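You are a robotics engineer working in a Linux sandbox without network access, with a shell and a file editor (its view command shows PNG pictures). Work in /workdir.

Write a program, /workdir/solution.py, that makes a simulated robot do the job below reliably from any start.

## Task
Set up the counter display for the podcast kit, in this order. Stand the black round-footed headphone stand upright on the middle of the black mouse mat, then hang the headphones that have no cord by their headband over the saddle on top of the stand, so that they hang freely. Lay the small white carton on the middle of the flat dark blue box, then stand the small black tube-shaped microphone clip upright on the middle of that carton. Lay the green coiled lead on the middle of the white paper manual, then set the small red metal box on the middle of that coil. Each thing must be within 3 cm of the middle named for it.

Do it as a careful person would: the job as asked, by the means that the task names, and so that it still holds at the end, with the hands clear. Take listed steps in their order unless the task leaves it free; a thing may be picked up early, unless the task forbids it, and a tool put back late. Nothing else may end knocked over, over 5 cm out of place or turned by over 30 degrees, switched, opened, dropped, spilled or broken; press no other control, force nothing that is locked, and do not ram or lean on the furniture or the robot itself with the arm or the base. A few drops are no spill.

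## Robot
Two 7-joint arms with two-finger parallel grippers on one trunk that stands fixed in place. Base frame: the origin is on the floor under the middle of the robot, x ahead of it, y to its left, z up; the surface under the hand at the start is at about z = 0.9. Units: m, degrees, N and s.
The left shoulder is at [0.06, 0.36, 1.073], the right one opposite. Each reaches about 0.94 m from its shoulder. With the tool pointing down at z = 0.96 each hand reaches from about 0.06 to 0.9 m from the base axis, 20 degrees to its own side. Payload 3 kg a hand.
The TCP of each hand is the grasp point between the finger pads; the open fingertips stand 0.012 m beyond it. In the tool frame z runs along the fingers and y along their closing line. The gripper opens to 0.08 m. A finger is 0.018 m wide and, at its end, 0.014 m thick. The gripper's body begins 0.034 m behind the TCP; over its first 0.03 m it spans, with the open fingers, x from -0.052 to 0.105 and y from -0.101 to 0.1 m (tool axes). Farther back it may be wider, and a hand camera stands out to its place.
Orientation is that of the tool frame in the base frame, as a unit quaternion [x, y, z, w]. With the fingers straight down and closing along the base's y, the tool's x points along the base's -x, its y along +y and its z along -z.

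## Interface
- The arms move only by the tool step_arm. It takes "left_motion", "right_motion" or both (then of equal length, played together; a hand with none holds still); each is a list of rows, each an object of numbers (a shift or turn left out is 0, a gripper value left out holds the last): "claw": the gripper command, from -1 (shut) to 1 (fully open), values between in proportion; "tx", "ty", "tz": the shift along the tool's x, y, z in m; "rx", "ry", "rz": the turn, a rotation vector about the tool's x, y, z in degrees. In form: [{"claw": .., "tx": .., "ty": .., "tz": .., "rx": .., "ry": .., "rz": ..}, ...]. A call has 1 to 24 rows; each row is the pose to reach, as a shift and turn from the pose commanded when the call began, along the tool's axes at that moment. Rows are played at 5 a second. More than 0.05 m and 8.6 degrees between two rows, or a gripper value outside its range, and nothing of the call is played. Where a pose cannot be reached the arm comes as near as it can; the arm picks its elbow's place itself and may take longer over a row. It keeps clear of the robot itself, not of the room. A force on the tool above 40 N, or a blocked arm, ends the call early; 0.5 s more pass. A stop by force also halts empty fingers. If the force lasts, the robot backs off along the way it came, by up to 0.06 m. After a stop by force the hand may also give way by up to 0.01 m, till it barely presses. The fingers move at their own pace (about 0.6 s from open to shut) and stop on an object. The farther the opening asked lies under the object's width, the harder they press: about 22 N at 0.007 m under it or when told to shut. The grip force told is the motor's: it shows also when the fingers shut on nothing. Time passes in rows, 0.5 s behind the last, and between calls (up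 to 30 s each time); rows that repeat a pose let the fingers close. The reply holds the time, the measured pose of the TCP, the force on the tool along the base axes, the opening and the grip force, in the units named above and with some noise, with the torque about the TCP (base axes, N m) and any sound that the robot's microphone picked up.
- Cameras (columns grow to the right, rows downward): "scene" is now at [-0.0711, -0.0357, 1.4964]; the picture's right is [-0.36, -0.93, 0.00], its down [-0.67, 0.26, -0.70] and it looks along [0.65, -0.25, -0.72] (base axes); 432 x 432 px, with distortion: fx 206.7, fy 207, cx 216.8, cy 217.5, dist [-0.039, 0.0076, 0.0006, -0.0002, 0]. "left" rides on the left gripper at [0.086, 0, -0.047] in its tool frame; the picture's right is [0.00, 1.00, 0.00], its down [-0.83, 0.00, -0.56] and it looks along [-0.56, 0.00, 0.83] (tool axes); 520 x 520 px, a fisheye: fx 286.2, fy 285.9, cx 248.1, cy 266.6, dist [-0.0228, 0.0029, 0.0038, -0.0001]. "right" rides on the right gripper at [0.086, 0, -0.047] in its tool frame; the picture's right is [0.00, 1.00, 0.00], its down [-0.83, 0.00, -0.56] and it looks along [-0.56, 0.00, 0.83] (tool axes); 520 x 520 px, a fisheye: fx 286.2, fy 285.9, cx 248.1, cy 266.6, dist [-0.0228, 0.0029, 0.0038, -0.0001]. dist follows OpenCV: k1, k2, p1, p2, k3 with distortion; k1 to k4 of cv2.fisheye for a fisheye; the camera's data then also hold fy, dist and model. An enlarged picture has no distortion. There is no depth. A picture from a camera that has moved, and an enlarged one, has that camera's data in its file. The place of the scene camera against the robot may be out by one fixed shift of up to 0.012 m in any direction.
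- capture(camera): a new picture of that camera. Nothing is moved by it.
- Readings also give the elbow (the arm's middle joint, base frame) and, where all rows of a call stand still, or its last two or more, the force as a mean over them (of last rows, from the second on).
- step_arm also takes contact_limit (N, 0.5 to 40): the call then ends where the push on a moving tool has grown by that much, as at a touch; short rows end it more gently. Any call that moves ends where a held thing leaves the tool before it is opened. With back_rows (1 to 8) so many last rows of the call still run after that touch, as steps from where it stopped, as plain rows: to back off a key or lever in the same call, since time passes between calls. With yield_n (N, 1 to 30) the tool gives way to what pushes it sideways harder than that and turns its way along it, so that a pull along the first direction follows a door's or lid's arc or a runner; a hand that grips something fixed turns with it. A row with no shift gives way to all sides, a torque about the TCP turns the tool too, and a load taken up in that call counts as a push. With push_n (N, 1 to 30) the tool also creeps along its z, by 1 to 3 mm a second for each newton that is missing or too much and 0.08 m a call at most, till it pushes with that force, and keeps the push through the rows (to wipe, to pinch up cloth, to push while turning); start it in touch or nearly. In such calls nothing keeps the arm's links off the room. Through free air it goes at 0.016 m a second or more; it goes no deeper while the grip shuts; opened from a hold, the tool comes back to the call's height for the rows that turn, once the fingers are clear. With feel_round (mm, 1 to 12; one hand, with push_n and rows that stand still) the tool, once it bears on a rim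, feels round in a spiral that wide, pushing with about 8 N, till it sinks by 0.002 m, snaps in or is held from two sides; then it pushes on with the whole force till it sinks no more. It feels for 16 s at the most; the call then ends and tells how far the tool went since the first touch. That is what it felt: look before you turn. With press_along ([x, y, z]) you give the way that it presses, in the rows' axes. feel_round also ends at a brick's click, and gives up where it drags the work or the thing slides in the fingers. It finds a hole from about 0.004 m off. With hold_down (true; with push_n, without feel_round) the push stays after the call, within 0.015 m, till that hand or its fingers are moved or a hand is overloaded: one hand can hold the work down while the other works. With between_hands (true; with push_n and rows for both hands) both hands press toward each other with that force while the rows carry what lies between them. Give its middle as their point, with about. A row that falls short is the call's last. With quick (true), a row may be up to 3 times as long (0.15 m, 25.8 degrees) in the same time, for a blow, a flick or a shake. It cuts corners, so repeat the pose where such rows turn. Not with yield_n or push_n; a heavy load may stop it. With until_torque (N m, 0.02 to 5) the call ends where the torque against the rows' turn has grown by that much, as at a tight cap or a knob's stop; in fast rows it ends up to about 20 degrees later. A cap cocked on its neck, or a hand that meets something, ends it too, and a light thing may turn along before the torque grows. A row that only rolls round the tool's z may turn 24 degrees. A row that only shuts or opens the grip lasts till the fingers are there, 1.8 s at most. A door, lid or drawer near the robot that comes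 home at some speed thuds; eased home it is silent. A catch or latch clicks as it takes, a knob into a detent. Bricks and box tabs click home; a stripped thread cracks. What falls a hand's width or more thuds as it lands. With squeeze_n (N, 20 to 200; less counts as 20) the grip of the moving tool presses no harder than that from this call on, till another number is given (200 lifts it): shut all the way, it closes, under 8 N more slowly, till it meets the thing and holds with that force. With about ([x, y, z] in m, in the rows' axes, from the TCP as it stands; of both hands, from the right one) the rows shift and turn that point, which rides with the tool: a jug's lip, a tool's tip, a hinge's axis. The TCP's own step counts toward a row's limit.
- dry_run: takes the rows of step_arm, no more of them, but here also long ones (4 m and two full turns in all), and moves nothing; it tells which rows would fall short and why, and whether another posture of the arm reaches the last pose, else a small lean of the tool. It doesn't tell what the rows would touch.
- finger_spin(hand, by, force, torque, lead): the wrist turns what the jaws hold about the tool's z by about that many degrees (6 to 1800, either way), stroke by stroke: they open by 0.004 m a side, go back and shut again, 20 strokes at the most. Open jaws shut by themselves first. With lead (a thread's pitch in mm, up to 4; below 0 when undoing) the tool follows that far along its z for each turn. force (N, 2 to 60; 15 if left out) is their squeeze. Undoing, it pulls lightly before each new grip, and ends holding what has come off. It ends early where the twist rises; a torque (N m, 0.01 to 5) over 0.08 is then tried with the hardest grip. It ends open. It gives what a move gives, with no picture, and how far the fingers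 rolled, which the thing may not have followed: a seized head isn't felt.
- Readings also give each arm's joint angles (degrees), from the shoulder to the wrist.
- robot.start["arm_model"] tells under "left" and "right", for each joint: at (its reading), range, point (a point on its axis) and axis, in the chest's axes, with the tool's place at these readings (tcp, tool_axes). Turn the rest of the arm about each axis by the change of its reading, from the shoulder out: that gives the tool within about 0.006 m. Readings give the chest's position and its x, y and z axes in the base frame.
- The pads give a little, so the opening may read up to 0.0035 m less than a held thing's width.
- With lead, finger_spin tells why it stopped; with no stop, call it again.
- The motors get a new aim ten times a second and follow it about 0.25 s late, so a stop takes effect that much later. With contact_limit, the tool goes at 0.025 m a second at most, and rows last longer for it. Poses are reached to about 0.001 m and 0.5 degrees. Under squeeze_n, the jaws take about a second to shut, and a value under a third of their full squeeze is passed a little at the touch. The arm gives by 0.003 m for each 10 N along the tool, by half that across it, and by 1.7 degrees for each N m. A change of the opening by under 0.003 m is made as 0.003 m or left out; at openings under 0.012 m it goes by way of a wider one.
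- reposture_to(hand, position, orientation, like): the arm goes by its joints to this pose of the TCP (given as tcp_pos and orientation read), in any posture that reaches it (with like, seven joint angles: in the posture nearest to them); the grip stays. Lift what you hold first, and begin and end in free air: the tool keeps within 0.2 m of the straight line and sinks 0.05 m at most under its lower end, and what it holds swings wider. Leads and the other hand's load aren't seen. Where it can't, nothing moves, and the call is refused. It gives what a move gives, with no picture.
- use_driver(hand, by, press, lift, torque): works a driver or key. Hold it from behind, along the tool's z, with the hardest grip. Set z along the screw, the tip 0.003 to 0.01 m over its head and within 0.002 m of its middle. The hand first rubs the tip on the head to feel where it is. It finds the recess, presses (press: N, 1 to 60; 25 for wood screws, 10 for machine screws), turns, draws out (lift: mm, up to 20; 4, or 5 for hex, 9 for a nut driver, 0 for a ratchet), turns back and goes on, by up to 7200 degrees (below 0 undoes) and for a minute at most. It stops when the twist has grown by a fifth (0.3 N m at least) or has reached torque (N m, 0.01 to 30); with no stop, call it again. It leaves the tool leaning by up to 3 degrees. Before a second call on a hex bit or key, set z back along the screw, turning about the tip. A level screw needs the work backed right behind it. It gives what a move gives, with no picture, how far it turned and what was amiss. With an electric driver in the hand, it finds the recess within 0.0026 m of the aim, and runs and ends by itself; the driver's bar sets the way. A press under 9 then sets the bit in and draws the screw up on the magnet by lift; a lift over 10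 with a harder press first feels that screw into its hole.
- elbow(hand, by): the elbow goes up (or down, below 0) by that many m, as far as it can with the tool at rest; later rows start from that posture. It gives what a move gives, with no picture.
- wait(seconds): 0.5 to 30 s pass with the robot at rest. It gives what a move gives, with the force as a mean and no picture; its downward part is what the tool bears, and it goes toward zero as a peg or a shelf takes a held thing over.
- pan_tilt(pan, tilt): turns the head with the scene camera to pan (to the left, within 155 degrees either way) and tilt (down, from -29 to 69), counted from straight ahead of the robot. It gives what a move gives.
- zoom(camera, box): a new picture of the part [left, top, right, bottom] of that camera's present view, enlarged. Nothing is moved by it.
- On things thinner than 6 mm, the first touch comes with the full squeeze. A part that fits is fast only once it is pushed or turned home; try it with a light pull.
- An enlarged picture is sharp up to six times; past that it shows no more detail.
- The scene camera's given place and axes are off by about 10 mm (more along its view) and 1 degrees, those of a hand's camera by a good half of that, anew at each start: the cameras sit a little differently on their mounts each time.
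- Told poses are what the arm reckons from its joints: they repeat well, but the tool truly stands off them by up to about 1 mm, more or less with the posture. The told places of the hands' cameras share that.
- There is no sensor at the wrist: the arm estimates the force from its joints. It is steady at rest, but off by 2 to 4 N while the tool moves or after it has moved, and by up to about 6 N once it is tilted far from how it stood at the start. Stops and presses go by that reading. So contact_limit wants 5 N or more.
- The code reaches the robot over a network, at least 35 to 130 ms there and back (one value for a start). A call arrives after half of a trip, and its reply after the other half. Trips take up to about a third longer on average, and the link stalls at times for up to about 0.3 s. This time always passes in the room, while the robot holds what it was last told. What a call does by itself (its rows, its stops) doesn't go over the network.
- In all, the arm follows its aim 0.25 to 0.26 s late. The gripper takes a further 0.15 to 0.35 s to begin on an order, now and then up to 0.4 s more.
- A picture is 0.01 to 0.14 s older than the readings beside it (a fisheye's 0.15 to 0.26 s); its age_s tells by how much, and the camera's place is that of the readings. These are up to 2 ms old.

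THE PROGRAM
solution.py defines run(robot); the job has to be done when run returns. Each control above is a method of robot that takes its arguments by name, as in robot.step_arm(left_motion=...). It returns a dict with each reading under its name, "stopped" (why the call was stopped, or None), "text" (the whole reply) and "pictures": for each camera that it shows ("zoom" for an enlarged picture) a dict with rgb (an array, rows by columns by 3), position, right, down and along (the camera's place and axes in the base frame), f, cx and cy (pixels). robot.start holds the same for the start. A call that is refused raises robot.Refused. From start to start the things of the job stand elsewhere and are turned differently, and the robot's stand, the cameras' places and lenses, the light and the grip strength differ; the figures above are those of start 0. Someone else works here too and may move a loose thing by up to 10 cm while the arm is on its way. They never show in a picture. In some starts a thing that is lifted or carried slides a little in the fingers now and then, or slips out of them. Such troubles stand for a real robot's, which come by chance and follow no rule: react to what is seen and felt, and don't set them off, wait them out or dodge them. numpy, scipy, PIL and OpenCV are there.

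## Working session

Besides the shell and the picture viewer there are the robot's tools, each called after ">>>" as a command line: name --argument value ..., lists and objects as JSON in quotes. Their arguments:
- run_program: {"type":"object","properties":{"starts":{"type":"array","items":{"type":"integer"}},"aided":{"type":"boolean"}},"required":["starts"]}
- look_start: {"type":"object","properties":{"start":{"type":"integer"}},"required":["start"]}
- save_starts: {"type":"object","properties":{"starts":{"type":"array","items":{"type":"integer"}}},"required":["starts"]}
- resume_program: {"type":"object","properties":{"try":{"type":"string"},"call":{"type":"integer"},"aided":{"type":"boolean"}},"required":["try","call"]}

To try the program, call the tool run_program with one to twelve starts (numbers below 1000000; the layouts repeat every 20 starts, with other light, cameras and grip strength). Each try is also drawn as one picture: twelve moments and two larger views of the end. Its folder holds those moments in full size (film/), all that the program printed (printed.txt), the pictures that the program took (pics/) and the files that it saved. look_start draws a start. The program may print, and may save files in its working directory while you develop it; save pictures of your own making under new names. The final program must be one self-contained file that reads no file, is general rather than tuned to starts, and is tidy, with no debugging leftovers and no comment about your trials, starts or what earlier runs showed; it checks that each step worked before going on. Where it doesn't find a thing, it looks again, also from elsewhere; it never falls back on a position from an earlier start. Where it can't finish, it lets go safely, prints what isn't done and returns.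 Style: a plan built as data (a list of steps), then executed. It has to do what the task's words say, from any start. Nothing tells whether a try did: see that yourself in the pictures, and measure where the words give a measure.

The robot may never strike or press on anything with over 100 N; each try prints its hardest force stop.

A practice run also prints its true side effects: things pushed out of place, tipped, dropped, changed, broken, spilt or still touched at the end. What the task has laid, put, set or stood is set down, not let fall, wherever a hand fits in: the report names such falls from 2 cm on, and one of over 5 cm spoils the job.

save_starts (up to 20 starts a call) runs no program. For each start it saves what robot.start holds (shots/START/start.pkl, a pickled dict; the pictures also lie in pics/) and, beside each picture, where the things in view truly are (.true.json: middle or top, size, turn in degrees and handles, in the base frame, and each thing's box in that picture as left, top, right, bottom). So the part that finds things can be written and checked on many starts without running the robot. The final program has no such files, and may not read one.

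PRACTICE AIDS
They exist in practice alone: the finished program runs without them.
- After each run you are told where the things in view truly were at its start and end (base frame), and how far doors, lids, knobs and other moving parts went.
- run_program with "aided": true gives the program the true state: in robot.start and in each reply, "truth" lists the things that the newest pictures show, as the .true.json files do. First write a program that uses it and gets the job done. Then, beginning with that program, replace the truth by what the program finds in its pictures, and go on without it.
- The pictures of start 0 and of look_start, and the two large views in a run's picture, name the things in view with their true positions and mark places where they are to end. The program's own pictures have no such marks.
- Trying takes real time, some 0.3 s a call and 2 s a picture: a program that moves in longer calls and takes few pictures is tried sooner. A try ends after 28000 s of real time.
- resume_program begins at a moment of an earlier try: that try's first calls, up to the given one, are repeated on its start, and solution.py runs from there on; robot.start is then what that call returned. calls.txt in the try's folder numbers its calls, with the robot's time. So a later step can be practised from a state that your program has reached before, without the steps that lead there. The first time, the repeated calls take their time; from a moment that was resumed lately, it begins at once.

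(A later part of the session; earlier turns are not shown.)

```bash
cd /workdir/dev/parts; cat p3_vision.py p4_arm.py
```

```text
# ------------------------------------------------------------------------------------------------
# Vision
# ------------------------------------------------------------------------------------------------

COARSE = 4  # pixels per cell of the masks of a picture
LENS_HALF_ANGLE = 57
MISTAKEN_FOR = {"dark": ("slate",), "blue": ("slate",), "slate": ("dark", "blue", "green")}
REACHES = (0.016, 0.012, 0.008, 0.005, 0.003, 0.002)  # how far edges are sought, round by round
HAND_MOUNT_SPREAD = np.r_[0.004, 0.004, 0.007, np.radians([0.45] * 3)]
MOUNT_SPREAD = {"left": HAND_MOUNT_SPREAD, "right": HAND_MOUNT_SPREAD,
                "scene": np.r_[0.008, 0.008, 0.014, np.radians([0.8] * 3)]}


def colour_maps(image):
    """For each colour, how well each pixel fits it (0 to 1), judged against the counter's wood."""
    sample = image[::3, ::3].reshape(-1, 3)
    red, green, blue = sample.T
    wooden = (red > 1.12 * blue) & (green > 50) & (green > 0.75 * red) & (green < 1.08 * red)
    wood = np.median(sample[wooden], 0) if wooden.sum() > 200 else np.float32([145, 130, 105])
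    relative = image / wood
    light = relative.mean(2)
    red, green, blue = np.moveaxis(np.log(relative + 0.04), 2, 0)
    maps = {
        "blue": ramp(1.5 * blue - 0.5 * red - green, 0.75, 1.05) * ramp(relative[..., 2], 0.3, 0.45),
        "green": ramp(green - (red + blue) / 2, 0.06, 0.3),
        "red": ramp(red - green, 0.2, 0.5),
        "white": ramp(blue - red, 0.15, 0.5) * ramp(light, 0.55, 0.9),
    }
    plain = (1 - maps["blue"]) * (1 - maps["green"]) * (1 - maps["red"])
    maps["slate"] = ramp(relative[..., 0], 0.65, 0.3)
    maps["dark"] = maps["slate"] * plain
    return {name: values.astype(np.float32) for name, values in maps.items()}


def sample_at(image, pixels):
    """Interpolated values of an image at pixels (rows, columns, 2); zero outside it."""
    return cv2.remap(image, pixels.astype(np.float32), None, cv2.INTER_LINEAR)


class View:
    """A picture with its camera. `mount` is the camera's learnt offset, shared by its pictures."""

    def __init__(self, picture, camera, mount):
        self.picture, self.camera, self.mount = picture, camera, mount
        self.image = cv2.GaussianBlur(picture["rgb"].astype(np.float32), (0, 0), 0.7)
        self.maps = colour_maps(self.image)
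        self.size = np.array(picture["rgb"].shape[1::-1])
        self.focal = np.array([picture["f"], picture.get("fy", picture["f"])])
        self.middle = np.array([picture["cx"], picture["cy"]])
        self.update()
        columns, rows = (np.arange(COARSE / 2 - 0.5, n, COARSE) for n in self.size)
        self.cells = np.stack(np.meshgrid(columns, rows), -1)
        self.local_rays = self.unproject(self.cells.reshape(-1, 2))
        self.clear = np.ones(self.cells.shape[:2], np.float32)
        self.hide(self.local_rays[:, 2] < np.cos(np.radians(LENS_HALF_ANGLE)))

    def update(self):
        told = np.array([self.picture[key] for key in ("right", "down", "along")], float)
        self.position = self.picture["position"] + self.mount[:3] @ told
        self.axes = rotation_matrix(self.mount[3:]).T @ told

    def distort(self, local):
        model, k = self.picture.get("model"), self.picture.get("dist")
        if model == "fisheye":
            radius = np.maximum(length(local[..., :2]), 1e-9)
            angle = np.arctan2(radius, local[..., 2])
            scale = angle * np.polyval([k[3], k[2], k[1], k[0], 1], angle ** 2) / radius
            return local[..., :2] * scale[..., None]
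        flat = np.clip(local[..., :2] / np.maximum(local[..., 2:], 1e-6), -3, 3)
        if model == "radial":
            return flat * np.polyval([k[4], k[1], k[0], 1], length(flat) ** 2)[..., None]
        return flat

    def project(self, points):
        return self.middle + self.focal * self.distort((points - self.position) @ self.axes.T)

    def unproject(self, pixels):
        """Unit rays in the camera's axes through these pixels."""
        flat = (pixels - self.middle) / self.focal
        angles = np.linspace(0, 1.5 if self.picture.get("model") == "fisheye" else 1.2, 300)
        radii = self.distort(np.c_[np.sin(angles), 0 * angles, np.cos(angles)])[:, 0]
        angle = np.interp(length(flat), np.maximum.accumulate(radii), angles)
        return np.c_[unit(flat) * np.sin(angle)[:, None], np.cos(angle)]

    @property
    def rays(self):
        return self.local_rays @ self.axes

    def hide(self, cells):
        """Marks cells, and those next to them, as telling nothing about the counter."""
        covered = cells.reshape(self.clear.shape).astype(np.uint8)
        self.clear[cv2.dilate(covered, np.ones((3, 3))) > 0] = 0

    def cell_values(self, cells, pixels):
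        return sample_at(cells, (pixels + 0.5) / COARSE - 0.5)

    def shows(self, points):
        return self.cell_values(self.clear, self.project(points)[None])[0] > 0.5


@dataclass
class Outline:
    """Points on the outline of a thing's parts of one colour, with the way out of it in a view."""
    view: View
    colour: str
    points: np.ndarray
    outward: np.ndarray
    contrasted: np.ndarray


def strongest_step(views, axis, places, across):
    """Among places along a base axis, the one at which the counter begins over the dark floor."""
    grid = np.stack(np.meshgrid(places, across, [COUNTER_TOP], indexing="ij"), -1)[:, :, 0]
    grid = grid[..., [axis, 1 - axis, 2]]
    rise = np.zeros(len(places) - 6)
    for view in views:
        pixels = view.project(grid)
        dark, clear = sample_at(view.maps["slate"], pixels), view.cell_values(view.clear, pixels)
        rise += ((dark[:-6] - dark[6:]) * clear[6:] * clear[:-6]).sum(1)
    rise = np.convolve(rise, [1, 2, 3, 2, 1], "same") / 9
    return places[3 + rise.argmax()], rise.max() / len(across)


class Vision:
    """Finds things in views, given what is known of the other things and of the counter."""

    def __init__(self, world):
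        self.world = world

    def confusing(self, thing, colour, view, rays):
        """Which rays end on something else that has this colour."""
        result = np.zeros(len(rays), bool)
        for other in self.world.others(thing):
            if other.kind.colour in (colour, *MISTAKEN_FOR.get(colour, ())):
                result |= np.isfinite(other.kind.solid.depth(other.pose, view.position, rays))
        if colour in ("dark", "slate", "white"):
            result |= ~self.world.ends_on_counter(view.position, rays)
        return result

    def outlines(self, thing, pose, views):
        """The parts of the thing's outline that the views should show."""
        for view, (colour, look) in itertools.product(views, thing.kind.looks.items()):
            sight = look.points - (view.position - pose[:3, 3]) @ pose[:3, :3]
            rim = np.flatnonzero((sight * look.first).sum(1) * (sight * look.second).sum(1) < 0)
            if len(rim):
                rim = rim[view.shows(carry(pose, look.points[rim]))]
            if len(rim) < 3:
                continue
            points = carry(pose, look.points[rim])
            normal = unit(np.cross(sight[rim], look.tangents[rim]))
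            normal *= np.sign((normal * (look.first + look.second)[rim]).sum(1))[:, None]
            normal = normal @ pose[:3, :3].T
            distance = length(points - view.position)
            margin = 0.0015 + 2 * distance / view.focal[0]
            rays = unit(points + normal * margin[:, None] - view.position)
            keep = np.isinf(look.depth(pose, view.position, rays))
            covers = [(other.kind.solid, other.pose) for other in self.world.others(thing)]
            if len(look.parts) < len(thing.kind.solid.parts):
                covers.append((thing.kind.solid, pose))
            for solid, place in covers:
                keep &= solid.depth(place, view.position, rays) > distance - 0.004
            if keep.sum() < 3:
                continue
            points, normal, rays = (points - normal * thing.kind.bevel)[keep], normal[keep], rays[keep]
            pixels = view.project(points)
            along = unit(view.project(points + 1e-4 * np.cross(normal, rays)) - pixels)
            outward = along[:, ::-1] * [1, -1]
            outward *= np.sign((outward * (view.project(points + 1e-4 * normal) - pixels)).sum(1))[:, None]
            yield Outline(view, colour, points, outward, ~self.confusing(thing, colour, view, rays))

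    @staticmethod
    def match(outline, reach):
        """For each point: pixels to the best edge within reach, its strength, pixels a metre."""
        view = outline.view
        scale = view.focal[0] / length(outline.points - view.position)
        limit = np.minimum(reach * scale + 2, 45)[:, None]
        shares = np.linspace(-1, 1, 31)
        steps, wing = limit * shares, np.maximum(limit / 12, 1.5 + 0.0005 * scale[:, None])
        pixels = view.project(outline.points)[:, None]

        def change(image):
            inner, outer = (sample_at(image, pixels + offsets[..., None] * outline.outward[:, None])
                            for offsets in (steps - wing, steps + wing))
            return inner - outer

        drop = change(view.maps[outline.colour])
        best = np.argmax(drop * (1 - 0.45 * np.abs(shares)), 1)[:, None]
        around = np.abs(steps - np.take_along_axis(steps, best, 1)) < 2 * wing
        contrast = length(change(view.image)) * around
        weights = np.maximum(contrast - 0.6 * contrast.max(1, keepdims=True), 0) + 1e-9
        return (steps * weights).sum(1) / weights.sum(1), np.take_along_axis(drop, best, 1)[:, 0], scale

    def equations(self, thing, pose, outline, reach):
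        """Weighted linear equations for the step of the thing's pose and of the camera's mount."""
        view = outline.view
        offset, strength, scale = self.match(outline, reach)
        points, pixels = outline.points, view.project(outline.points)
        slope = np.stack([((view.project(points + 1e-5 * axis) - pixels) * outline.outward).sum(1)
                          for axis in np.eye(3)], 1) / 1e-5
        noise = 1 + 0.001 * scale
        robust = 1 + (offset / (0.7 + 0.35 * reach * scale)) ** 2
        weight = (ramp(strength, 0.15, 0.7) * np.where(outline.contrasted, 1, 0.3)
                  / noise / np.sqrt(robust) / thing.kind.roughness)[:, None]
        of_thing = np.c_[slope, np.cross(points - thing.kind.middle(pose), slope)]
        of_camera = -np.c_[slope @ view.axes.T, np.cross(points - view.position, slope) @ view.axes.T]
        return of_thing * weight, of_camera * weight, offset * weight[:, 0]

    @staticmethod
    def prior(thing, pose, start, spread, axes):
        """Equations that hold a pose near its start, by the spread along and about these axes."""
        drift = np.r_[thing.kind.middle(pose) - thing.kind.middle(start),
                      rotation_vector(pose[:3, :3] @ start[:3, :3].T)]
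        rows = np.kron(np.eye(2), axes.T) / np.r_[spread[:3], np.radians(spread[3:])][:, None]
        return rows, -rows @ drift

    @staticmethod
    def stepped(thing, pose, step):
        middle = thing.kind.middle(pose)
        swing = np.eye(4)
        swing[:3, :3] = rotation_matrix(step[3:])
        return shift(*(middle + step[:3])) @ swing @ shift(*-middle) @ pose

    def refine(self, thing, start, views, spread=None, axes=np.eye(3), reaches=REACHES):
        """The pose near start whose outline fits the views best."""
        pose, spread = start, thing.kind.spread if spread is None else spread
        for reach in reaches:
            blocks = [self.equations(thing, pose, outline, reach)[::2]
                      for outline in self.outlines(thing, pose, views)]
            blocks.append(self.prior(thing, pose, start, spread, axes))
            rows, values = np.vstack([b[0] for b in blocks]), np.hstack([b[1] for b in blocks])
            pose = self.stepped(thing, pose, np.linalg.solve(rows.T @ rows, rows.T @ values))
        return pose

    def calibrate(self, views, jaws):
        """Fits the things' poses and the cameras' offsets together, to the views of the counter
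        and to the jaws, which are pairs of a hand's open pads and a view of them."""
        things = self.world.others(None)
        starts = [self.world.levelled(thing) for thing in things]
        every_view = views + [view for _, view in jaws]
        mounts = {view.camera: view.mount for view in every_view}
        slots = {key: slice(6 * i, 6 * i + 6)
                 for i, key in enumerate([thing.name for thing in things] + list(mounts))}
        for reach in (0.012, 0.01, 0.007, 0.005, 0.003, 0.003, 0.002):
            normal, right = np.zeros((6 * len(slots),) * 2), np.zeros(6 * len(slots))

            def add(values, blocks):
                for key, rows in blocks.items():
                    right[slots[key]] += rows.T @ values
                    for other, other_rows in blocks.items():
                        normal[slots[key], slots[other]] += rows.T @ other_rows

            for thing, start in zip(things, starts):
                rows, values = self.prior(thing, thing.pose, start, thing.kind.spread, np.eye(3))
                add(values, {thing.name: rows})
                for outline in self.outlines(thing, thing.pose, views):
                    of_thing, of_camera, values = self.equations(thing, thing.pose, outline, reach)
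                    add(values, {thing.name: of_thing, outline.view.camera: of_camera})
            for pads, view in jaws:
                for outline in self.outlines(pads, pads.pose, [view]):
                    _, of_camera, values = self.equations(pads, pads.pose, outline, reach * 0.6)
                    add(values, {view.camera: of_camera})
            for camera, mount in mounts.items():
                rows = np.diag(1 / MOUNT_SPREAD[camera])
                add(-rows @ mount, {camera: rows})
            step = np.linalg.solve(normal, right)
            for thing in things:
                thing.pose = self.stepped(thing, thing.pose, step[slots[thing.name]])
            for camera, mount in mounts.items():
                mount += step[slots[camera]]
            for view in every_view:
                view.update()

    def quality(self, thing, pose, views, slack=0.002):
        """The share of the outline that the views bear out, and how many points they test."""
        good = tested = 0.0
        for outline in self.outlines(thing, pose, views):
            view = outline.view
            _, strength, scale = self.match(outline, slack * thing.kind.roughness)
            inside = view.project(outline.points) - outline.outward * (1.5 + 0.002 * scale)[:, None]
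            filled = sample_at(view.maps[outline.colour], inside[None])[0] > 0.25
            edged = strength > 0.25
            good += (edged & outline.contrasted).sum() + 0.25 * (~outline.contrasted & filled).sum()
            tested += outline.contrasted.sum() + (~outline.contrasted * np.where(filled, 0.3, 1)).sum()
        return good / (tested + 5), tested

    def evidence(self, thing, view):
        """An image that is 1 where the thing may be, -1 where it is not, 0 where nothing is told."""
        rays = view.rays
        told = ~self.confusing(thing, thing.kind.colour, view, rays)
        for other in self.world.others(thing):
            if other.held_by:
                told &= np.isinf(other.kind.solid.depth(other.pose, view.position, rays))
        told = cv2.erode(told.reshape(view.clear.shape).astype(np.float32), np.ones((2, 2)))
        told = cv2.resize(told * view.clear, tuple(view.size))
        return (2 * view.maps[thing.kind.colour] - 1) * told

    @staticmethod
    def candidates(kind, evidence, rest, level, bounds, count):
        """The likeliest poses of a thing that rests this way on this level, within the bounds."""
        cell, reach = kind.search_cell, kind.search_reach
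        xs, ys = (np.arange(low - reach * cell, high + reach * cell, cell) for low, high in bounds)
        grid = np.stack(np.meshgrid(xs, ys, [level], indexing="ij"), -1)[:, :, 0]
        yaws = kind.yaws(rest, 12)
        scores = np.zeros((len(yaws),) + grid.shape[:2], np.float32)
        for height, template in kind.slices(rest):
            layers = [sample_at(image, view.project(grid + [0, 0, height])) for view, image in evidence]
            layer = sum(layers) / np.maximum(sum(np.abs(layer) > 0.01 for layer in layers), 1)
            for score, yaw in zip(scores, yaws):
                spin = cv2.getRotationMatrix2D((reach, reach), float(yaw), 1)
                score += cv2.filter2D(np.float32(layer), -1, cv2.warpAffine(template, spin, template.shape))
        scores, grid = scores[:, reach:-reach, reach:-reach], grid[reach:-reach, reach:-reach]
        result, near = [], int(0.025 / cell)
        while len(result) < count and scores.size and scores.max() > 0.1:
            k, i, j = np.unravel_index(scores.argmax(), scores.shape)
            result.append((scores[k, i, j], shift(*grid[i, j]) @ turn("z", yaws[k]) @ rest))
            scores[np.arange(k - 2, k + 3) % len(yaws),
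                   max(0, i - near):i + near + 1, max(0, j - near):j + near + 1] = 0
        return result

    def search(self, thing, views, bounds, rests=(UPRIGHT,), levels=(COUNTER_TOP,), slack=0.002):
        """The pose within the bounds that the views bear out best, and its quality."""
        evidence = [(view, self.evidence(thing, view)) for view in views]
        guesses = sorted((guess for rest in rests for level in levels for guess in
                          self.candidates(thing.kind, evidence, rest, level, bounds, 4)),
                         key=lambda guess: -guess[0])
        best, best_quality = None, 0.0
        for score, guess in guesses[:6]:
            if score > 0.6 * guesses[0][0]:
                pose = self.refine(thing, guess, views)
                quality = self.quality(thing, pose, views, slack)[0]
                if quality > best_quality:
                    best, best_quality = pose, quality
        return best, best_quality
# ------------------------------------------------------------------------------------------------
# The arms
# ------------------------------------------------------------------------------------------------

HANDS = ("left", "right")
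OTHER = {"left": "right", "right": "left"}
PALM = [span((-0.034, -0.102, -0.105), (0.034, 0.102, -0.034)),
        span((-0.052, -0.025, -0.11), (0.105, 0.025, -0.034))]
TRUNK = Solid([span((-0.3, -0.1, 0.5), (-0.04, 0.1, 1.62))], spacing=0.5)
ARM_RADII = np.array([0.06] * 13 + [0.045, 0.035, 0.04, 0.055, 0.055, 0.05, 0.055, 0.05, 0.048, 0.032])
HAND_BALLS = np.array([(0, y, -0.07, 0.052) for y in (-0.07, -0.025, 0.025, 0.07)]
                      + [(0.075, 0, -0.06, 0.04), (0, -0.045, -0.012, 0.03), (0, 0.045, -0.012, 0.03)])
ALL_RADII = np.r_[ARM_RADII, HAND_BALLS[:, 3]]


@functools.cache
def hand_solid(opening):
    """The gripper in its tool frame."""
    inner = opening / 2
    fingers = [span((-0.009, side * (inner + near), low), (0.009, side * (inner + far), high))
               for side in (-1, 1) for near, far, low, high in (
                   (0, 0.014, -0.004, 0.012), (0.002, 0.019, -0.012, -0.004), (0.004, 0.025, -0.034, -0.012))]
    return Solid(fingers + PALM)


@functools.cache
def own_hand_solid(opening):
    """What a hand's camera sees of its own gripper, a little enlarged."""
    inner = opening / 2
    fingers = [span((-0.011, side * (inner - 0.003), low), (0.011, side * (inner + far), high))
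               for side in (-1, 1) for far, low, high in ((0.018, -0.01, 0.014), (0.028, -0.04, -0.003))]
    return Solid(fingers + [span((-0.034, -0.105, -0.105), (0.034, 0.105, -0.03))], spacing=0.5)


class Arm:
    """Kinematics of one arm, for whole arrays of postures (joint angles in radians) at once."""

    def __init__(self, model, chest):
        self.at, self.limits = np.radians(model["at"]), np.radians(model["range"])
        self.points = carry(chest, np.array(model["point"]))
        self.axes = unit(np.array(model["axis"])) @ chest[:3, :3].T
        tool = shift(*model["tcp"])
        tool[:3, :3] = Rotation.from_matrix(np.transpose(model["tool_axes"])).as_matrix()
        self.tool = chest @ tool
        self.crosses = np.cross(self.axes[:, None], -np.eye(3))
        self.side = np.sign(self.axes[0, 2])  # the arms are mirror images of each other

    def frames(self, postures):
        """The tool's pose, and a point on each joint's axis with that axis."""
        angles = (postures - self.at)[..., None, None]
        swings = (np.eye(3) + np.sin(angles) * self.crosses
                  + (1 - np.cos(angles)) * (self.crosses @ self.crosses))
        steps = np.zeros(swings.shape[:-2] + (4, 4))
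        steps[..., :3, :3], steps[..., 3, 3] = swings, 1
        steps[..., :3, 3] = self.points - (swings @ self.points[..., None])[..., 0]
        for joint in range(1, 7):
            steps[..., joint, :, :] = steps[..., joint - 1, :, :] @ steps[..., joint, :, :]
        points = (steps[..., :3, :3] @ self.points[..., None])[..., 0] + steps[..., :3, 3]
        axes = (steps[..., :3, :3] @ self.axes[..., None])[..., 0]
        return steps[..., 6, :, :] @ self.tool, points, axes

    def pose(self, postures):
        return self.frames(postures)[0]

    def toward(self, postures, targets, rounds, damping=1e-4):
        """Postures moved toward the targets by the least joint motion, as the arm itself does it."""
        for _ in range(rounds):
            tool, points, axes = self.frames(postures)
            error = np.concatenate([
                targets[..., :3, 3] - tool[..., :3, 3],
                rotation_vector(targets[..., :3, :3] @ np.swapaxes(tool[..., :3, :3], -1, -2))], -1)
            effect = np.concatenate([np.cross(axes, tool[..., None, :3, 3] - points), axes], -1)
            normal = np.swapaxes(effect, -1, -2) @ effect + damping * np.eye(6)
            step = (effect @ np.linalg.solve(normal, error[..., None]))[..., 0]
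            step /= np.maximum(np.abs(step).max(-1, keepdims=True) / 0.5, 1)
            postures = np.clip(postures + step, *self.limits.T)
        return postures

    def balls(self, postures):
        """Centres of balls that cover the arm (ARM_RADII) and then the open hand (ALL_RADII)."""
        tool, points, axes = self.frames(postures)
        shoulder, upper, elbow, wrist, flange = (points[..., i, :] for i in (1, 2, 3, 5, 6))
        fore = wrist - axes[..., 4, :] * (axes[..., 4, :] * (wrist - elbow)).sum(-1, keepdims=True)
        knuckle = flange - 0.107 * tool[..., :3, 2]
        sideways, down = axes[..., 5, :] * self.side, tool[..., :3, 2]
        centres = [shoulder + axes[..., 1, :] * offset for offset in (-0.06, 0.06)]
        centres += [shoulder + (upper - shoulder) * share for share in (0, 0.22, 0.42, 0.6, 0.8)]
        centres += [elbow + axes[..., 3, :] * offset for offset in (-0.055, 0, 0.055)]
        centres += [fore + (wrist - fore) * share + sideways * offset for share, offset in (
            (0.1, 0), (0.25, 0), (0.4, 0), (0.55, 0.05), (0.7, 0.075), (0.85, 0.08), (1, 0.08), (1, 0.01))]
        centres += [(wrist + knuckle) / 2, knuckle, knuckle + 0.04 * down, flange - 0.025 * down,
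                    flange - 0.025 * down - 0.06 * self.side * tool[..., :3, 1]]
        return np.concatenate([np.stack(centres, -2), carry(tool, HAND_BALLS[:, :3])], -2)

    def postures_for(self, targets, swivels=(0, -30, 30, -60, 60)):
        """For each target pose, one posture for each swivel of the elbow; not all of them reach it."""
        targets = np.repeat(targets[:, None], len(swivels), 1)
        way = targets[..., :3, 3] - 0.2 * targets[..., :3, 2] - self.points[0]
        reach = np.hypot(way[..., 0], way[..., 1])
        seeds = np.zeros(targets.shape[:2] + (7,))
        seeds[..., 0] = self.side * np.arctan2(way[..., 1], way[..., 0]) + np.radians(swivels)
        seeds[..., 2] = -0.8 * np.radians(swivels)
        seeds[..., 1] = np.radians(np.interp(reach, [0.25, 0.75], [-25, 45]))
        seeds[..., 3] = np.radians(np.interp(reach, [0.25, 0.75], [145, 55]))
        seeds[..., 5] = np.pi - seeds[..., 1] - seeds[..., 3]
        tool, _, axes = self.frames(seeds)
        roll = np.arctan2((np.cross(tool[..., :3, 1], targets[..., :3, 1]) * axes[..., 6, :]).sum(-1),
                          (tool[..., :3, 1] * targets[..., :3, 1]).sum(-1))
        middle = self.limits[6].mean()
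        seeds[..., 6] = (roll - middle + np.pi) % (2 * np.pi) - np.pi + middle
        return self.toward(self.toward(seeds, targets, 4, 0.01), targets, 6)

    def strain(self, postures, targets):
        """A cost for awkward postures; infinite where they miss their targets."""
        distance, angle = gap(self.pose(postures), targets)
        degrees, (low, high) = np.degrees(postures), np.degrees(self.limits).T
        slack = np.minimum(degrees - low, high - degrees).min(-1)
        cost = (2 * ramp(slack, 20, 0) ** 2 + 1.5 * ramp(degrees[..., 3], 48, 28) ** 2
                + 0.3 * (degrees[..., 2] / 60) ** 2 + 0.2 * (degrees[..., 4] / 60) ** 2)
        missed = (distance > 0.002) | (angle > 1) | (slack < 4) | (degrees[..., 3] < 30)
        return np.where(missed, np.inf, cost)


class Figure:
    """The robot's shape as it stands, from its latest readings."""

    def __init__(self, start):
        chest = shift(*start["chest position"])
        chest[:3, :3] = np.transpose(start["chest axes"])
        self.arms = {hand: Arm(start["arm_model"][hand], chest) for hand in HANDS}
        self.tools, self.postures, self.widths = {}, {}, {}
        self.read(start)

    def read(self, reply):
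        for hand in HANDS:
            if hand + "_tcp_pos" in reply:
                tool = shift(*reply[hand + "_tcp_pos"])
                tool[:3, :3] = Rotation.from_quat(reply[hand + "_orientation"]).as_matrix()
                self.tools[hand], self.widths[hand] = tool, reply[hand + "_width"]
                self.postures[hand] = np.radians(reply[hand + "_joint angles"])

    def hand(self, hand):
        return hand_solid(round(self.widths[hand], 3))

    def covers(self, view):
        """Which of a view's rays meet the robot."""
        rays = view.rays
        covered = np.zeros(len(rays), bool)
        for hand, arm in self.arms.items():
            offsets = arm.balls(self.postures[hand])[:len(ARM_RADII)] - view.position
            distances = length(offsets)
            near_edge = np.sqrt(np.maximum(distances ** 2 - (ARM_RADII + 0.008) ** 2, 0))
            covered |= (rays @ offsets.T > near_edge).any(1)
            solid = self.hand(hand)
            if view.camera == hand:
                solid = own_hand_solid(round(self.widths[hand], 3))
            covered |= np.isfinite(solid.depth(self.tools[hand], view.position, rays))
        return covered
```

```bash
cd /workdir/dev/parts; cat p5_planner.py p7_plan.py
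```

```text
# ------------------------------------------------------------------------------------------------
# Planning
# ------------------------------------------------------------------------------------------------

HOVER = 0.055  # from the grip back to where the hand takes its close look
ABOVE = 0.07  # from there up to where the arm arrives and leaves
CLEAR = 0.022  # the height from which a thing is lowered onto its place
FAR = 0.05  # gaps wider than this are all alike
EASY = 3.0  # a transfer that costs more is weighed against one in two stages
PARKS = {
    "left": [shift(0.38, y, 1.42) @ turn("z", -40) @ POINTING_DOWN for y in (0.32, 0.25, 0.18)],
    "right": [shift(0.38, -0.5, 1.42) @ turn("z", 40) @ POINTING_DOWN],
}


@dataclass
class Step:
    """One thing onto the middle of another.

    height: of the thing's underside over its base's; turns: the turns against the base in which
    it may rest; entry: the level offset, in the base's axes, from which it has to come in;
    crosswise: the cost of resting across the base.
    """
    words: str
    thing: str
    base: str
    height: float
    turns: tuple = tuple(range(0, 360, 30))
    entry: tuple = (0, 0, 0)
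    crosswise: float = 0.0


@dataclass
class Goal:
    """Where a thing is to rest, and the level offset from which it has to come in."""
    pose: np.ndarray
    entry: np.ndarray = field(default_factory=lambda: np.zeros(3))
    cost: float = 0.0


@dataclass
class Hold:
    """A hand on a thing: the grip, the tool's pose and the arm's posture."""
    hand: str
    grip: Grip
    tool: np.ndarray
    posture: np.ndarray
    cost: float = 0.0


@dataclass
class Transfer:
    hold: Hold
    goal: Goal
    route: list
    cost: float


def crowding(gaps, comfortable=0.04):
    """A cost for narrow gaps; infinite for a touch."""
    return np.where(gaps < 0.003, np.inf, 4 * ramp(gaps, comfortable, 0) ** 2)


def backed(tool, distance):
    return tool @ shift(0, 0, -distance)


def raised(pose, height):
    return moved(pose, [0, 0, height])


def way_to(tools):
    """For tool poses at a grip: that pose, the one of the close look, and the one above it."""
    hovering = backed(tools, HOVER)
    return np.stack([tools, hovering, raised(hovering, ABOVE)], -3)


def sampled(route, step=0.03, turn_step=15):
    """Poses along a route at short intervals, without its first one."""
    poses = []
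    for start, end in zip(route, route[1:]):
        distance, angle = gap(start, end)
        count = int(np.ceil(max(distance / step, angle / turn_step, 1e-6)))
        poses += [between(start, end, (i + 1) / count) for i in range(count)]
    return np.array(poses)


class Surroundings:
    """All that one arm has to keep clear of."""

    def __init__(self, world, other_arm, ignored=()):
        self.other_arm = other_arm
        self.obstacles = [(solid, world.corner, trust) for solid, trust in ROOM] + [(TRUNK, np.eye(4), 1)]
        self.obstacles += [(thing.kind.solid, thing.pose, 1 if thing.kind.height > 0.01 else 3)
                           for thing in world.others(None) if thing not in ignored]

    def ball_gaps(self, centres):
        """The gap from each ball of an arm to the nearest obstacle."""
        radii = np.broadcast_to(ALL_RADII[:centres.shape[-2]], centres.shape[:-1]).ravel()
        points, gaps = centres.reshape(-1, 3), np.full(radii.shape, FAR)
        for solid, pose, trust in self.obstacles:
            distances = solid.distance(carry(inverse(pose), points), 0.06 + FAR)
            gaps = np.minimum(gaps, (distances - radii) * trust)
        near = length(points - self.other_arm.mean(0)) < 0.55
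        between_arms = cdist(points[near], self.other_arm) - ALL_RADII
        gaps[near] = np.minimum(gaps[near], 0.6 * (between_arms.min(1) - radii[near]))
        return gaps.reshape(centres.shape[:-1])

    def arm_cost(self, arm, postures):
        """The crowding of an arm, without its hand, along sequences of postures."""
        gaps = self.ball_gaps(arm.balls(postures)[..., :len(ARM_RADII), :]).min(-2)
        costs = crowding(gaps, FAR)
        return 0.7 * costs.max(-1) + 0.15 * costs.sum(-1)

    def gaps(self, solid, poses):
        """The gap from a solid at each of these poses to the nearest obstacle."""
        flat = poses.reshape(-1, 4, 4)
        result, centres = np.full(len(flat), FAR), carry(flat, solid.centre[None])[:, 0]
        for obstacle, pose, trust in self.obstacles:
            back = inverse(pose)
            near = obstacle.distance(carry(back, centres), 0) < solid.radius + FAR / trust
            if near.any():
                gaps = solid.gaps_to(obstacle, back @ flat[near], FAR / trust)
                result[near] = np.minimum(result[near], gaps * trust)
        return result.reshape(poses.shape[:-2])


class Planner:
    """Chooses hands, grips, postures and routes, by the world as it is known."""

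    def __init__(self, world, figure):
        self.world, self.figure = world, figure
        self.random = np.random.default_rng(0)
        self.parks = dict(figure.postures)
        for hand in HANDS:
            self.parks[hand] = self.posture_at(hand, PARKS[hand])

    def surroundings(self, hand, *ignored):
        other = OTHER[hand]
        return Surroundings(self.world, self.figure.arms[other].balls(self.parks[other]), ignored)

    def posture_at(self, hand, targets):
        """The best posture at one of the targets, the earlier ones preferred; None if there is none."""
        arm, targets = self.figure.arms[hand], np.array(targets)
        postures = arm.postures_for(targets)
        gaps = self.surroundings(hand).ball_gaps(arm.balls(postures))
        costs = (arm.strain(postures, targets[:, None]) + crowding(gaps, FAR).sum(-1) * 0.4
                 + 0.2 * np.arange(len(targets))[:, None])
        return postures.reshape(-1, 7)[costs.argmin()] if np.isfinite(costs.min()) else None

    def transit(self, hand, end):
        """Postures by which the empty arm goes to the posture `end`; None if there is no way."""
        arm, start = self.figure.arms[hand], self.figure.postures[hand]
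        other = OTHER[hand]
        around = Surroundings(self.world, self.figure.arms[other].balls(self.figure.postures[other]))
        allowed = np.minimum(around.ball_gaps(arm.balls(np.array([start, end]))).min(0) - 0.004, 0.012)
        best, best_cost = None, np.inf
        for shares, count in (((), 1), ((0.5,), 40), ((0.1, 0.9), 60), ((0.25, 0.75), 150)):
            if best_cost < 1.5 + 0.5 * len(shares):
                break
            stops = [np.tile(start, (count, 1))]
            stops += [self.detours(arm, start + (end - start) * share, count) for share in shares]
            stops = np.stack(stops + [np.tile(end, (count, 1))], 1)
            legs = np.diff(stops, axis=1)
            along = np.linspace(0, 1, 24 // legs.shape[1] + 2)[:, None]
            postures = (stops[:, :-1, None] + legs[:, :, None] * along).reshape(count, -1, 7)
            gaps = around.ball_gaps(arm.balls(postures))
            ends = np.minimum(gaps[:, 0], gaps[:, -1])
            squeeze = ramp(gaps.min(1), FAR, 0) ** 2 - ramp(ends, FAR, 0) ** 2
            costs = (6 * squeeze.max(-1) + 0.5 * len(shares)
                     + 0.5 * (length(legs[..., :6]).sum(-1) - length((end - start)[:6])))
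            costs[(gaps < allowed).any((1, 2))] = np.inf
            if costs.min() < best_cost:
                best, best_cost = list(stops[costs.argmin(), 1:]), costs.min()
        return best

    def detours(self, arm, posture, count):
        """Postures near this one, with the hand higher, drawn in and the elbow swung at random."""
        tool = arm.pose(posture)
        inward = unit((arm.points[0] - tool[:3, 3]) * [1, 1, 0])
        offsets = (self.random.uniform(-0.03, 0.18, (count, 1)) * inward
                   + self.random.normal(0, 0.03, (count, 3)))
        offsets[:, 2] = self.random.uniform(0, max(1.42 - tool[2, 3], 0.1), count)
        seeds = posture + self.random.normal(0, 0.35, (count, 1)) * [1, 0, -1, 0, 0, 0, 0]
        postures = arm.toward(seeds, moved(np.tile(tool, (count, 1, 1)), offsets), 4, 0.01)
        return np.clip(postures, *(arm.limits + [0.1, -0.1]).T)

    @contextlib.contextmanager
    def imagining(self, poses):
        """Has things stand at these poses for the time being."""
        real = {thing: thing.pose for thing in poses}
        try:
            for thing, pose in poses.items():
                thing.pose = pose
            yield
        finally:
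            for thing, pose in real.items():
                thing.pose = pose

    def goals(self, step, later=()):
        """The poses in which the step may end, the best first, with an eye to the later steps."""
        thing, base = self.world.things[step.thing], self.world.things[step.base]
        around, entry = self.surroundings("left", thing, base), base.pose[:3, :3] @ step.entry
        goals = []
        for yaw in step.turns:
            pose = base.pose @ shift(0, 0, step.height) @ turn("z", yaw)
            poses = np.array([raised(pose, 0.006), moved(raised(pose, CLEAR), entry)])
            cost = (min(crowding(around.gaps(thing.kind.solid, poses).min(), 0.025), 20)
                    + step.crosswise * np.sin(np.radians(yaw)) ** 2
                    - 4 * unit(thing.pose[:3, 3] - pose[:3, 3]) @ entry + 4 * length(entry))
            with self.imagining({thing: pose}):
                goals.append(Goal(pose, entry, cost + self.hindrance(thing, later)))
        return sorted(goals, key=lambda goal: goal.cost)

    def hindrance(self, thing, later):
        """How much the thing, where it stands, is in the way of the later steps."""
        cost, stacked = 0.0, {}
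        if later and later[0].base == thing.name:
            goal = self.goals(later[0])[0]
            cost, stacked, later = goal.cost, {self.world.things[later[0].thing]: goal.pose}, later[1:]
        with self.imagining(stacked):
            for other in (self.world.things[step.thing] for step in later):
                if length((other.pose - thing.pose)[:2, 3]) < 0.28:
                    cost += self.grips(other, enough=1)[2].min(initial=6)
        return cost

    def grips(self, thing, enough=40):
        """Grips on the thing where it lies, the tool's ways to them, and their costs."""
        options = []
        for grip in thing.kind.grips:
            lean = 180 - tilt(thing.pose @ grip.tool)
            if lean < 53:
                options.append((grip.cost + (lean / 40) ** 2, grip))
        around, grips, ways, costs = self.surroundings("left", thing), [], [], []
        for cost, grip in sorted(options, key=lambda option: option[0]):
            if len(costs) >= enough and cost > sorted(costs)[enough - 1] + (enough > 1):
                break
            if fits(grip, thing.kind):
                way = way_to(thing.pose @ grip.tool)
                cost += crowding(around.gaps(hand_solid(grip.opening), way).min(), 0.03)
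                if np.isfinite(cost):
                    grips.append(grip), ways.append(way), costs.append(cost)
        return grips, np.array(ways), np.array(costs)

    def holds(self, thing, hands=HANDS):
        """The ways to take the thing where it lies, the best first."""
        grips, ways, costs = self.grips(thing)
        result = []
        for hand in hands if grips else ():
            arm = self.figure.arms[hand]
            postures = [arm.postures_for(ways[:, 0])]
            for i in (1, 2):
                postures.append(arm.toward(postures[-1], ways[:, i, None], 4))
            postures = np.stack(postures, 2)
            totals = costs[:, None] + arm.strain(postures, ways[:, None]).max(-1)
            reached = np.isfinite(totals)
            totals[reached] += self.surroundings(hand, thing).arm_cost(arm, postures[reached])
            result += [Hold(hand, grips[i], ways[i, 0], postures[i, j, 0], totals[i, j])
                       for i, j in np.argwhere(np.isfinite(totals))
                       if totals[i, j] < totals[i].min() + 1.5]
        return sorted(result, key=lambda hold: hold.cost)

    def transfer(self, thing, base, goals, holds=None):
        """The best way to bring the thing to one of the goals on its base; None if there is none."""
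        holds = self.holds(thing) if holds is None else holds
        options = []
        for hand in HANDS:
            options += self.pairings(thing, base, [hold for hold in holds if hold.hand == hand], goals)
        best = None
        for cost, hold, goal in sorted(options, key=lambda option: option[0])[:10]:
            route, extra = self.route(thing, hold, goal, best.cost - cost - 0.3 if best else 12)
            if route:
                best = Transfer(hold, goal, route, cost + extra)
        return best

    def staging(self, step, then=None):
        """The best transfer to a free spot from which the step can be done, now or with things
        standing as they will `then`. Its cost is that of both stages."""
        thing, base = self.world.things[step.thing], self.world.things[step.base]
        holds, goals = self.holds(thing), []
        for spot in self.spots(thing, base, holds, then or {}) if holds else ():
            for yaw in (0, 90)[:1 + (thing.kind.symmetry > 1)]:
                pose = shift(*spot) @ turn("z", heading(thing.pose) + yaw)
                with self.imagining({**(then or {}), thing: pose}):
                    second = self.transfer(thing, base, self.goals(step))
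                if second:
                    goals += [Goal(pose @ turn("z", spin), cost=second.cost)
                              for spin in range(0, 360, max(thing.kind.symmetry, 30))]
            if len({goal.cost for goal in goals if goal.cost < 1.5}) >= 2:
                break
        return self.transfer(thing, None, goals, holds) if goals else None

    def spots(self, thing, base, holds, then, count=5):
        """Free spots on the counter that lie well between the thing and its base."""
        xs, ys = (np.arange(low, high, 0.025) for low, high in self.world.bounds(0.11))
        spots = np.stack(np.meshgrid(xs, ys, [COUNTER_TOP]), -1).reshape(-1, 3)
        costs = length(spots - thing.pose[:3, 3]) + length(spots - base.pose[:3, 3]) / 2
        needed = length(thing.kind.solid.half[:2])
        for other in self.world.others(thing):
            for pose in (other.pose, then.get(other, other.pose)):
                room = cdist(spots[:, :2], carry(pose, other.kind.solid.skin)[:, :2]).min(1)
                room[other.kind.solid.distance(carry(inverse(pose), spots)) < 0.02] = 0
                costs += np.where(room < needed + 0.015, np.inf,
                                  ramp(room, needed + 0.04 + 0.8 * other.kind.height, needed))
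        shoulders = {hand: arm.points[0, :2] for hand, arm in self.figure.arms.items()}
        stretch = {hand: 3 * ramp(length(spots[:, :2] - shoulder), 0.68, 0.85)
                   + ramp(length(spots[:, :2] - shoulder), 0.4, 0.25) for hand, shoulder in shoulders.items()}
        nearer = min(HANDS, key=lambda hand: length(base.pose[:2, 3] - shoulders[hand]))
        costs += stretch[holds[0].hand] + stretch[nearer]
        for _ in range(count):
            if np.isfinite(costs.min()):
                spot = spots[costs.argmin()]
                costs[length(spots - spot) < 0.08] = np.inf
                yield spot

    def early_move(self, steps):
        """A later step's thing that the steps before it would hem in, and a transfer that frees it."""
        then = {}
        for i, step in enumerate(steps):
            thing = self.world.things[step.thing]
            with self.imagining(then):
                holds = self.holds(thing) if i else []
                goal = self.goals(step, steps[i + 1:])[0]
            cost_then = holds[0].cost if holds else np.inf
            if i and cost_then > EASY:
                holds = self.holds(thing)
                transfer = self.staging(step, then) if holds and holds[0].cost < cost_then - 2 else None
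                if transfer:
                    return thing, transfer
            then[thing] = goal.pose
        return None

    def pairings(self, thing, base, holds, goals):
        """Costs of those pairs of one hand's holds and goals that the arm can join."""
        if not holds:
            return []
        hand = holds[0].hand
        arm, around = self.figure.arms[hand], self.surroundings(hand, thing, base)
        starts = np.array([hold.tool for hold in holds])[:, None]
        places = np.array([goal.pose for goal in goals]) @ (inverse(thing.pose) @ starts)
        wrists = places[..., :3, 3] - 0.207 * places[..., :3, 2]
        stretch = length(wrists - arm.points[0])
        costs = (np.array([hold.cost for hold in holds])[:, None] + [goal.cost for goal in goals]
                 + 0.8 * gap(starts, places)[1] / 180)
        guesses = np.where((stretch < 0.81) & (places[..., 2, 2] < 0.1),
                           costs + 1.5 * ramp(stretch, 0.74, 0.81), np.inf)
        order = np.argsort(guesses, axis=None)[:min(np.isfinite(guesses).sum(), 500)]
        which, where = np.unravel_index(order, costs.shape)
        if not len(order):
            return []
        starts, places, costs = starts[which, 0], places[which, where], costs[which, where]
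        postures = np.array([holds[i].posture for i in which])
        for share in np.linspace(0, 1, 9)[1:]:
            postures = arm.toward(postures, between(starts, places, share), 1 if share < 1 else 3, 1e-3)
        ways = way_to(places)
        postures = arm.toward(np.repeat(postures[:, None], 3, 1), ways, 3)
        costs = costs + arm.strain(postures, ways).max(-1)
        reached = np.flatnonzero(np.isfinite(costs))
        costs[reached] += around.arm_cost(arm, postures[reached])
        result = []
        for k in np.argsort(costs)[:min(np.isfinite(costs).sum(), 120)]:
            if len(result) >= 10 and costs[k] > sorted(option[0] for option in result)[9]:
                break
            hold = holds[which[k]]
            solid = hand_solid(hold.grip.opening)
            cost = costs[k] + crowding(around.gaps(solid, ways[k]).min(), 0.03)
            if base and solid.gaps_to(base.kind.solid, inverse(base.pose) @ raised(ways[k], 0.008), 0.01).min() < 0:
                continue
            if np.isfinite(cost):
                result.append((cost, hold, goals[where[k]]))
        return result

    def route(self, thing, hold, goal, bound):
        """The lowest clear route of the tool from the hold to the goal's entry, and its cost,
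        if there is one that costs less than the bound."""
        arm, around = self.figure.arms[hold.hand], self.surroundings(hold.hand, thing)
        in_hand = inverse(hold.tool) @ thing.pose
        over = raised(goal.pose, CLEAR) @ inverse(in_hand)
        entry = moved(over, goal.entry)
        way = (entry - hold.tool)[:3, 3] * [1, 1, 0]
        sideways = unit(np.cross(way, [0, 0, 1]))
        options = sorted(((4 * height + 4 * abs(side) + 0.2 * (share > 0.5), height, side, share)
                          for height in (0.03, 0.05, 0.075, 0.1, 0.13, 0.17, 0.21, 0.27)
                          for side in (0, -0.07, 0.07, -0.14, 0.14, -0.21, 0.21)
                          for share in ((0.5, 0.25) if side == 0 else (0.5,))))

        def narrowness(tools):
            cost = crowding(around.gaps(thing.kind.solid, tools @ in_hand).min(), 0.03)
            if np.isfinite(cost):
                cost += 0.5 * crowding(around.gaps(hand_solid(hold.grip.width), tools).min())
            return cost

        best, least = None, narrowness(entry[None])
        for cost, height, side, share in options:
            if cost + least > bound - (0.2 if best else 0):
                break
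            lifted = raised(hold.tool, height)
            end = raised(entry, max(lifted[2, 3] - entry[2, 3], 0))
            middle = moved(between(lifted, end, share), side * sideways)
            middle[2, 3] = lifted[2, 3] if share == 0.5 else end[2, 3]
            tools = sampled([lifted, lifted, middle, end, entry])
            if cost + narrowness(tools[2::4]) > bound:
                continue
            cost += narrowness(tools)
            if cost < bound:
                postures = [hold.posture]
                for tool in tools:
                    postures.append(arm.toward(postures[-1], tool, 2))
                postures = np.array(postures[1:])
                cost += 0.5 * (arm.strain(postures, tools).max() + around.arm_cost(arm, postures))
            if cost < bound:
                best, bound = [lifted, middle, end, entry], cost
        return best, bound


def fits(grip, kind):
    """Whether the open hand comes down to this grip without touching the thing."""
    if grip.fits is None:
        tools = np.array([backed(grip.tool, distance) for distance in (0, 0.012, 0.025)])
        grip.fits = hand_solid(grip.opening).gaps_to(kind.solid, tools, 0.01).min() > 0.0025
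    return grip.fits
# ------------------------------------------------------------------------------------------------
# The job
# ------------------------------------------------------------------------------------------------

PLAN = [
    Step("stand the headphone stand on the mouse mat", "stand", "mat", height=0.003),
    Step("hang the headphones over the stand's saddle", "headphones", "stand", height=0.022,
         turns=(0, 180), entry=(0, -0.075, 0)),
    Step("lay the carton on the blue box", "carton", "blue box", height=0.05, crosswise=0.6),
    Step("stand the microphone clip on the carton", "clip", "carton", height=0.06),
    Step("lay the coiled lead on the manual", "coil", "manual", height=0.008),
    Step("set the red box on the coil", "red box", "coil", height=0.028, turns=(0, 180)),
]
```

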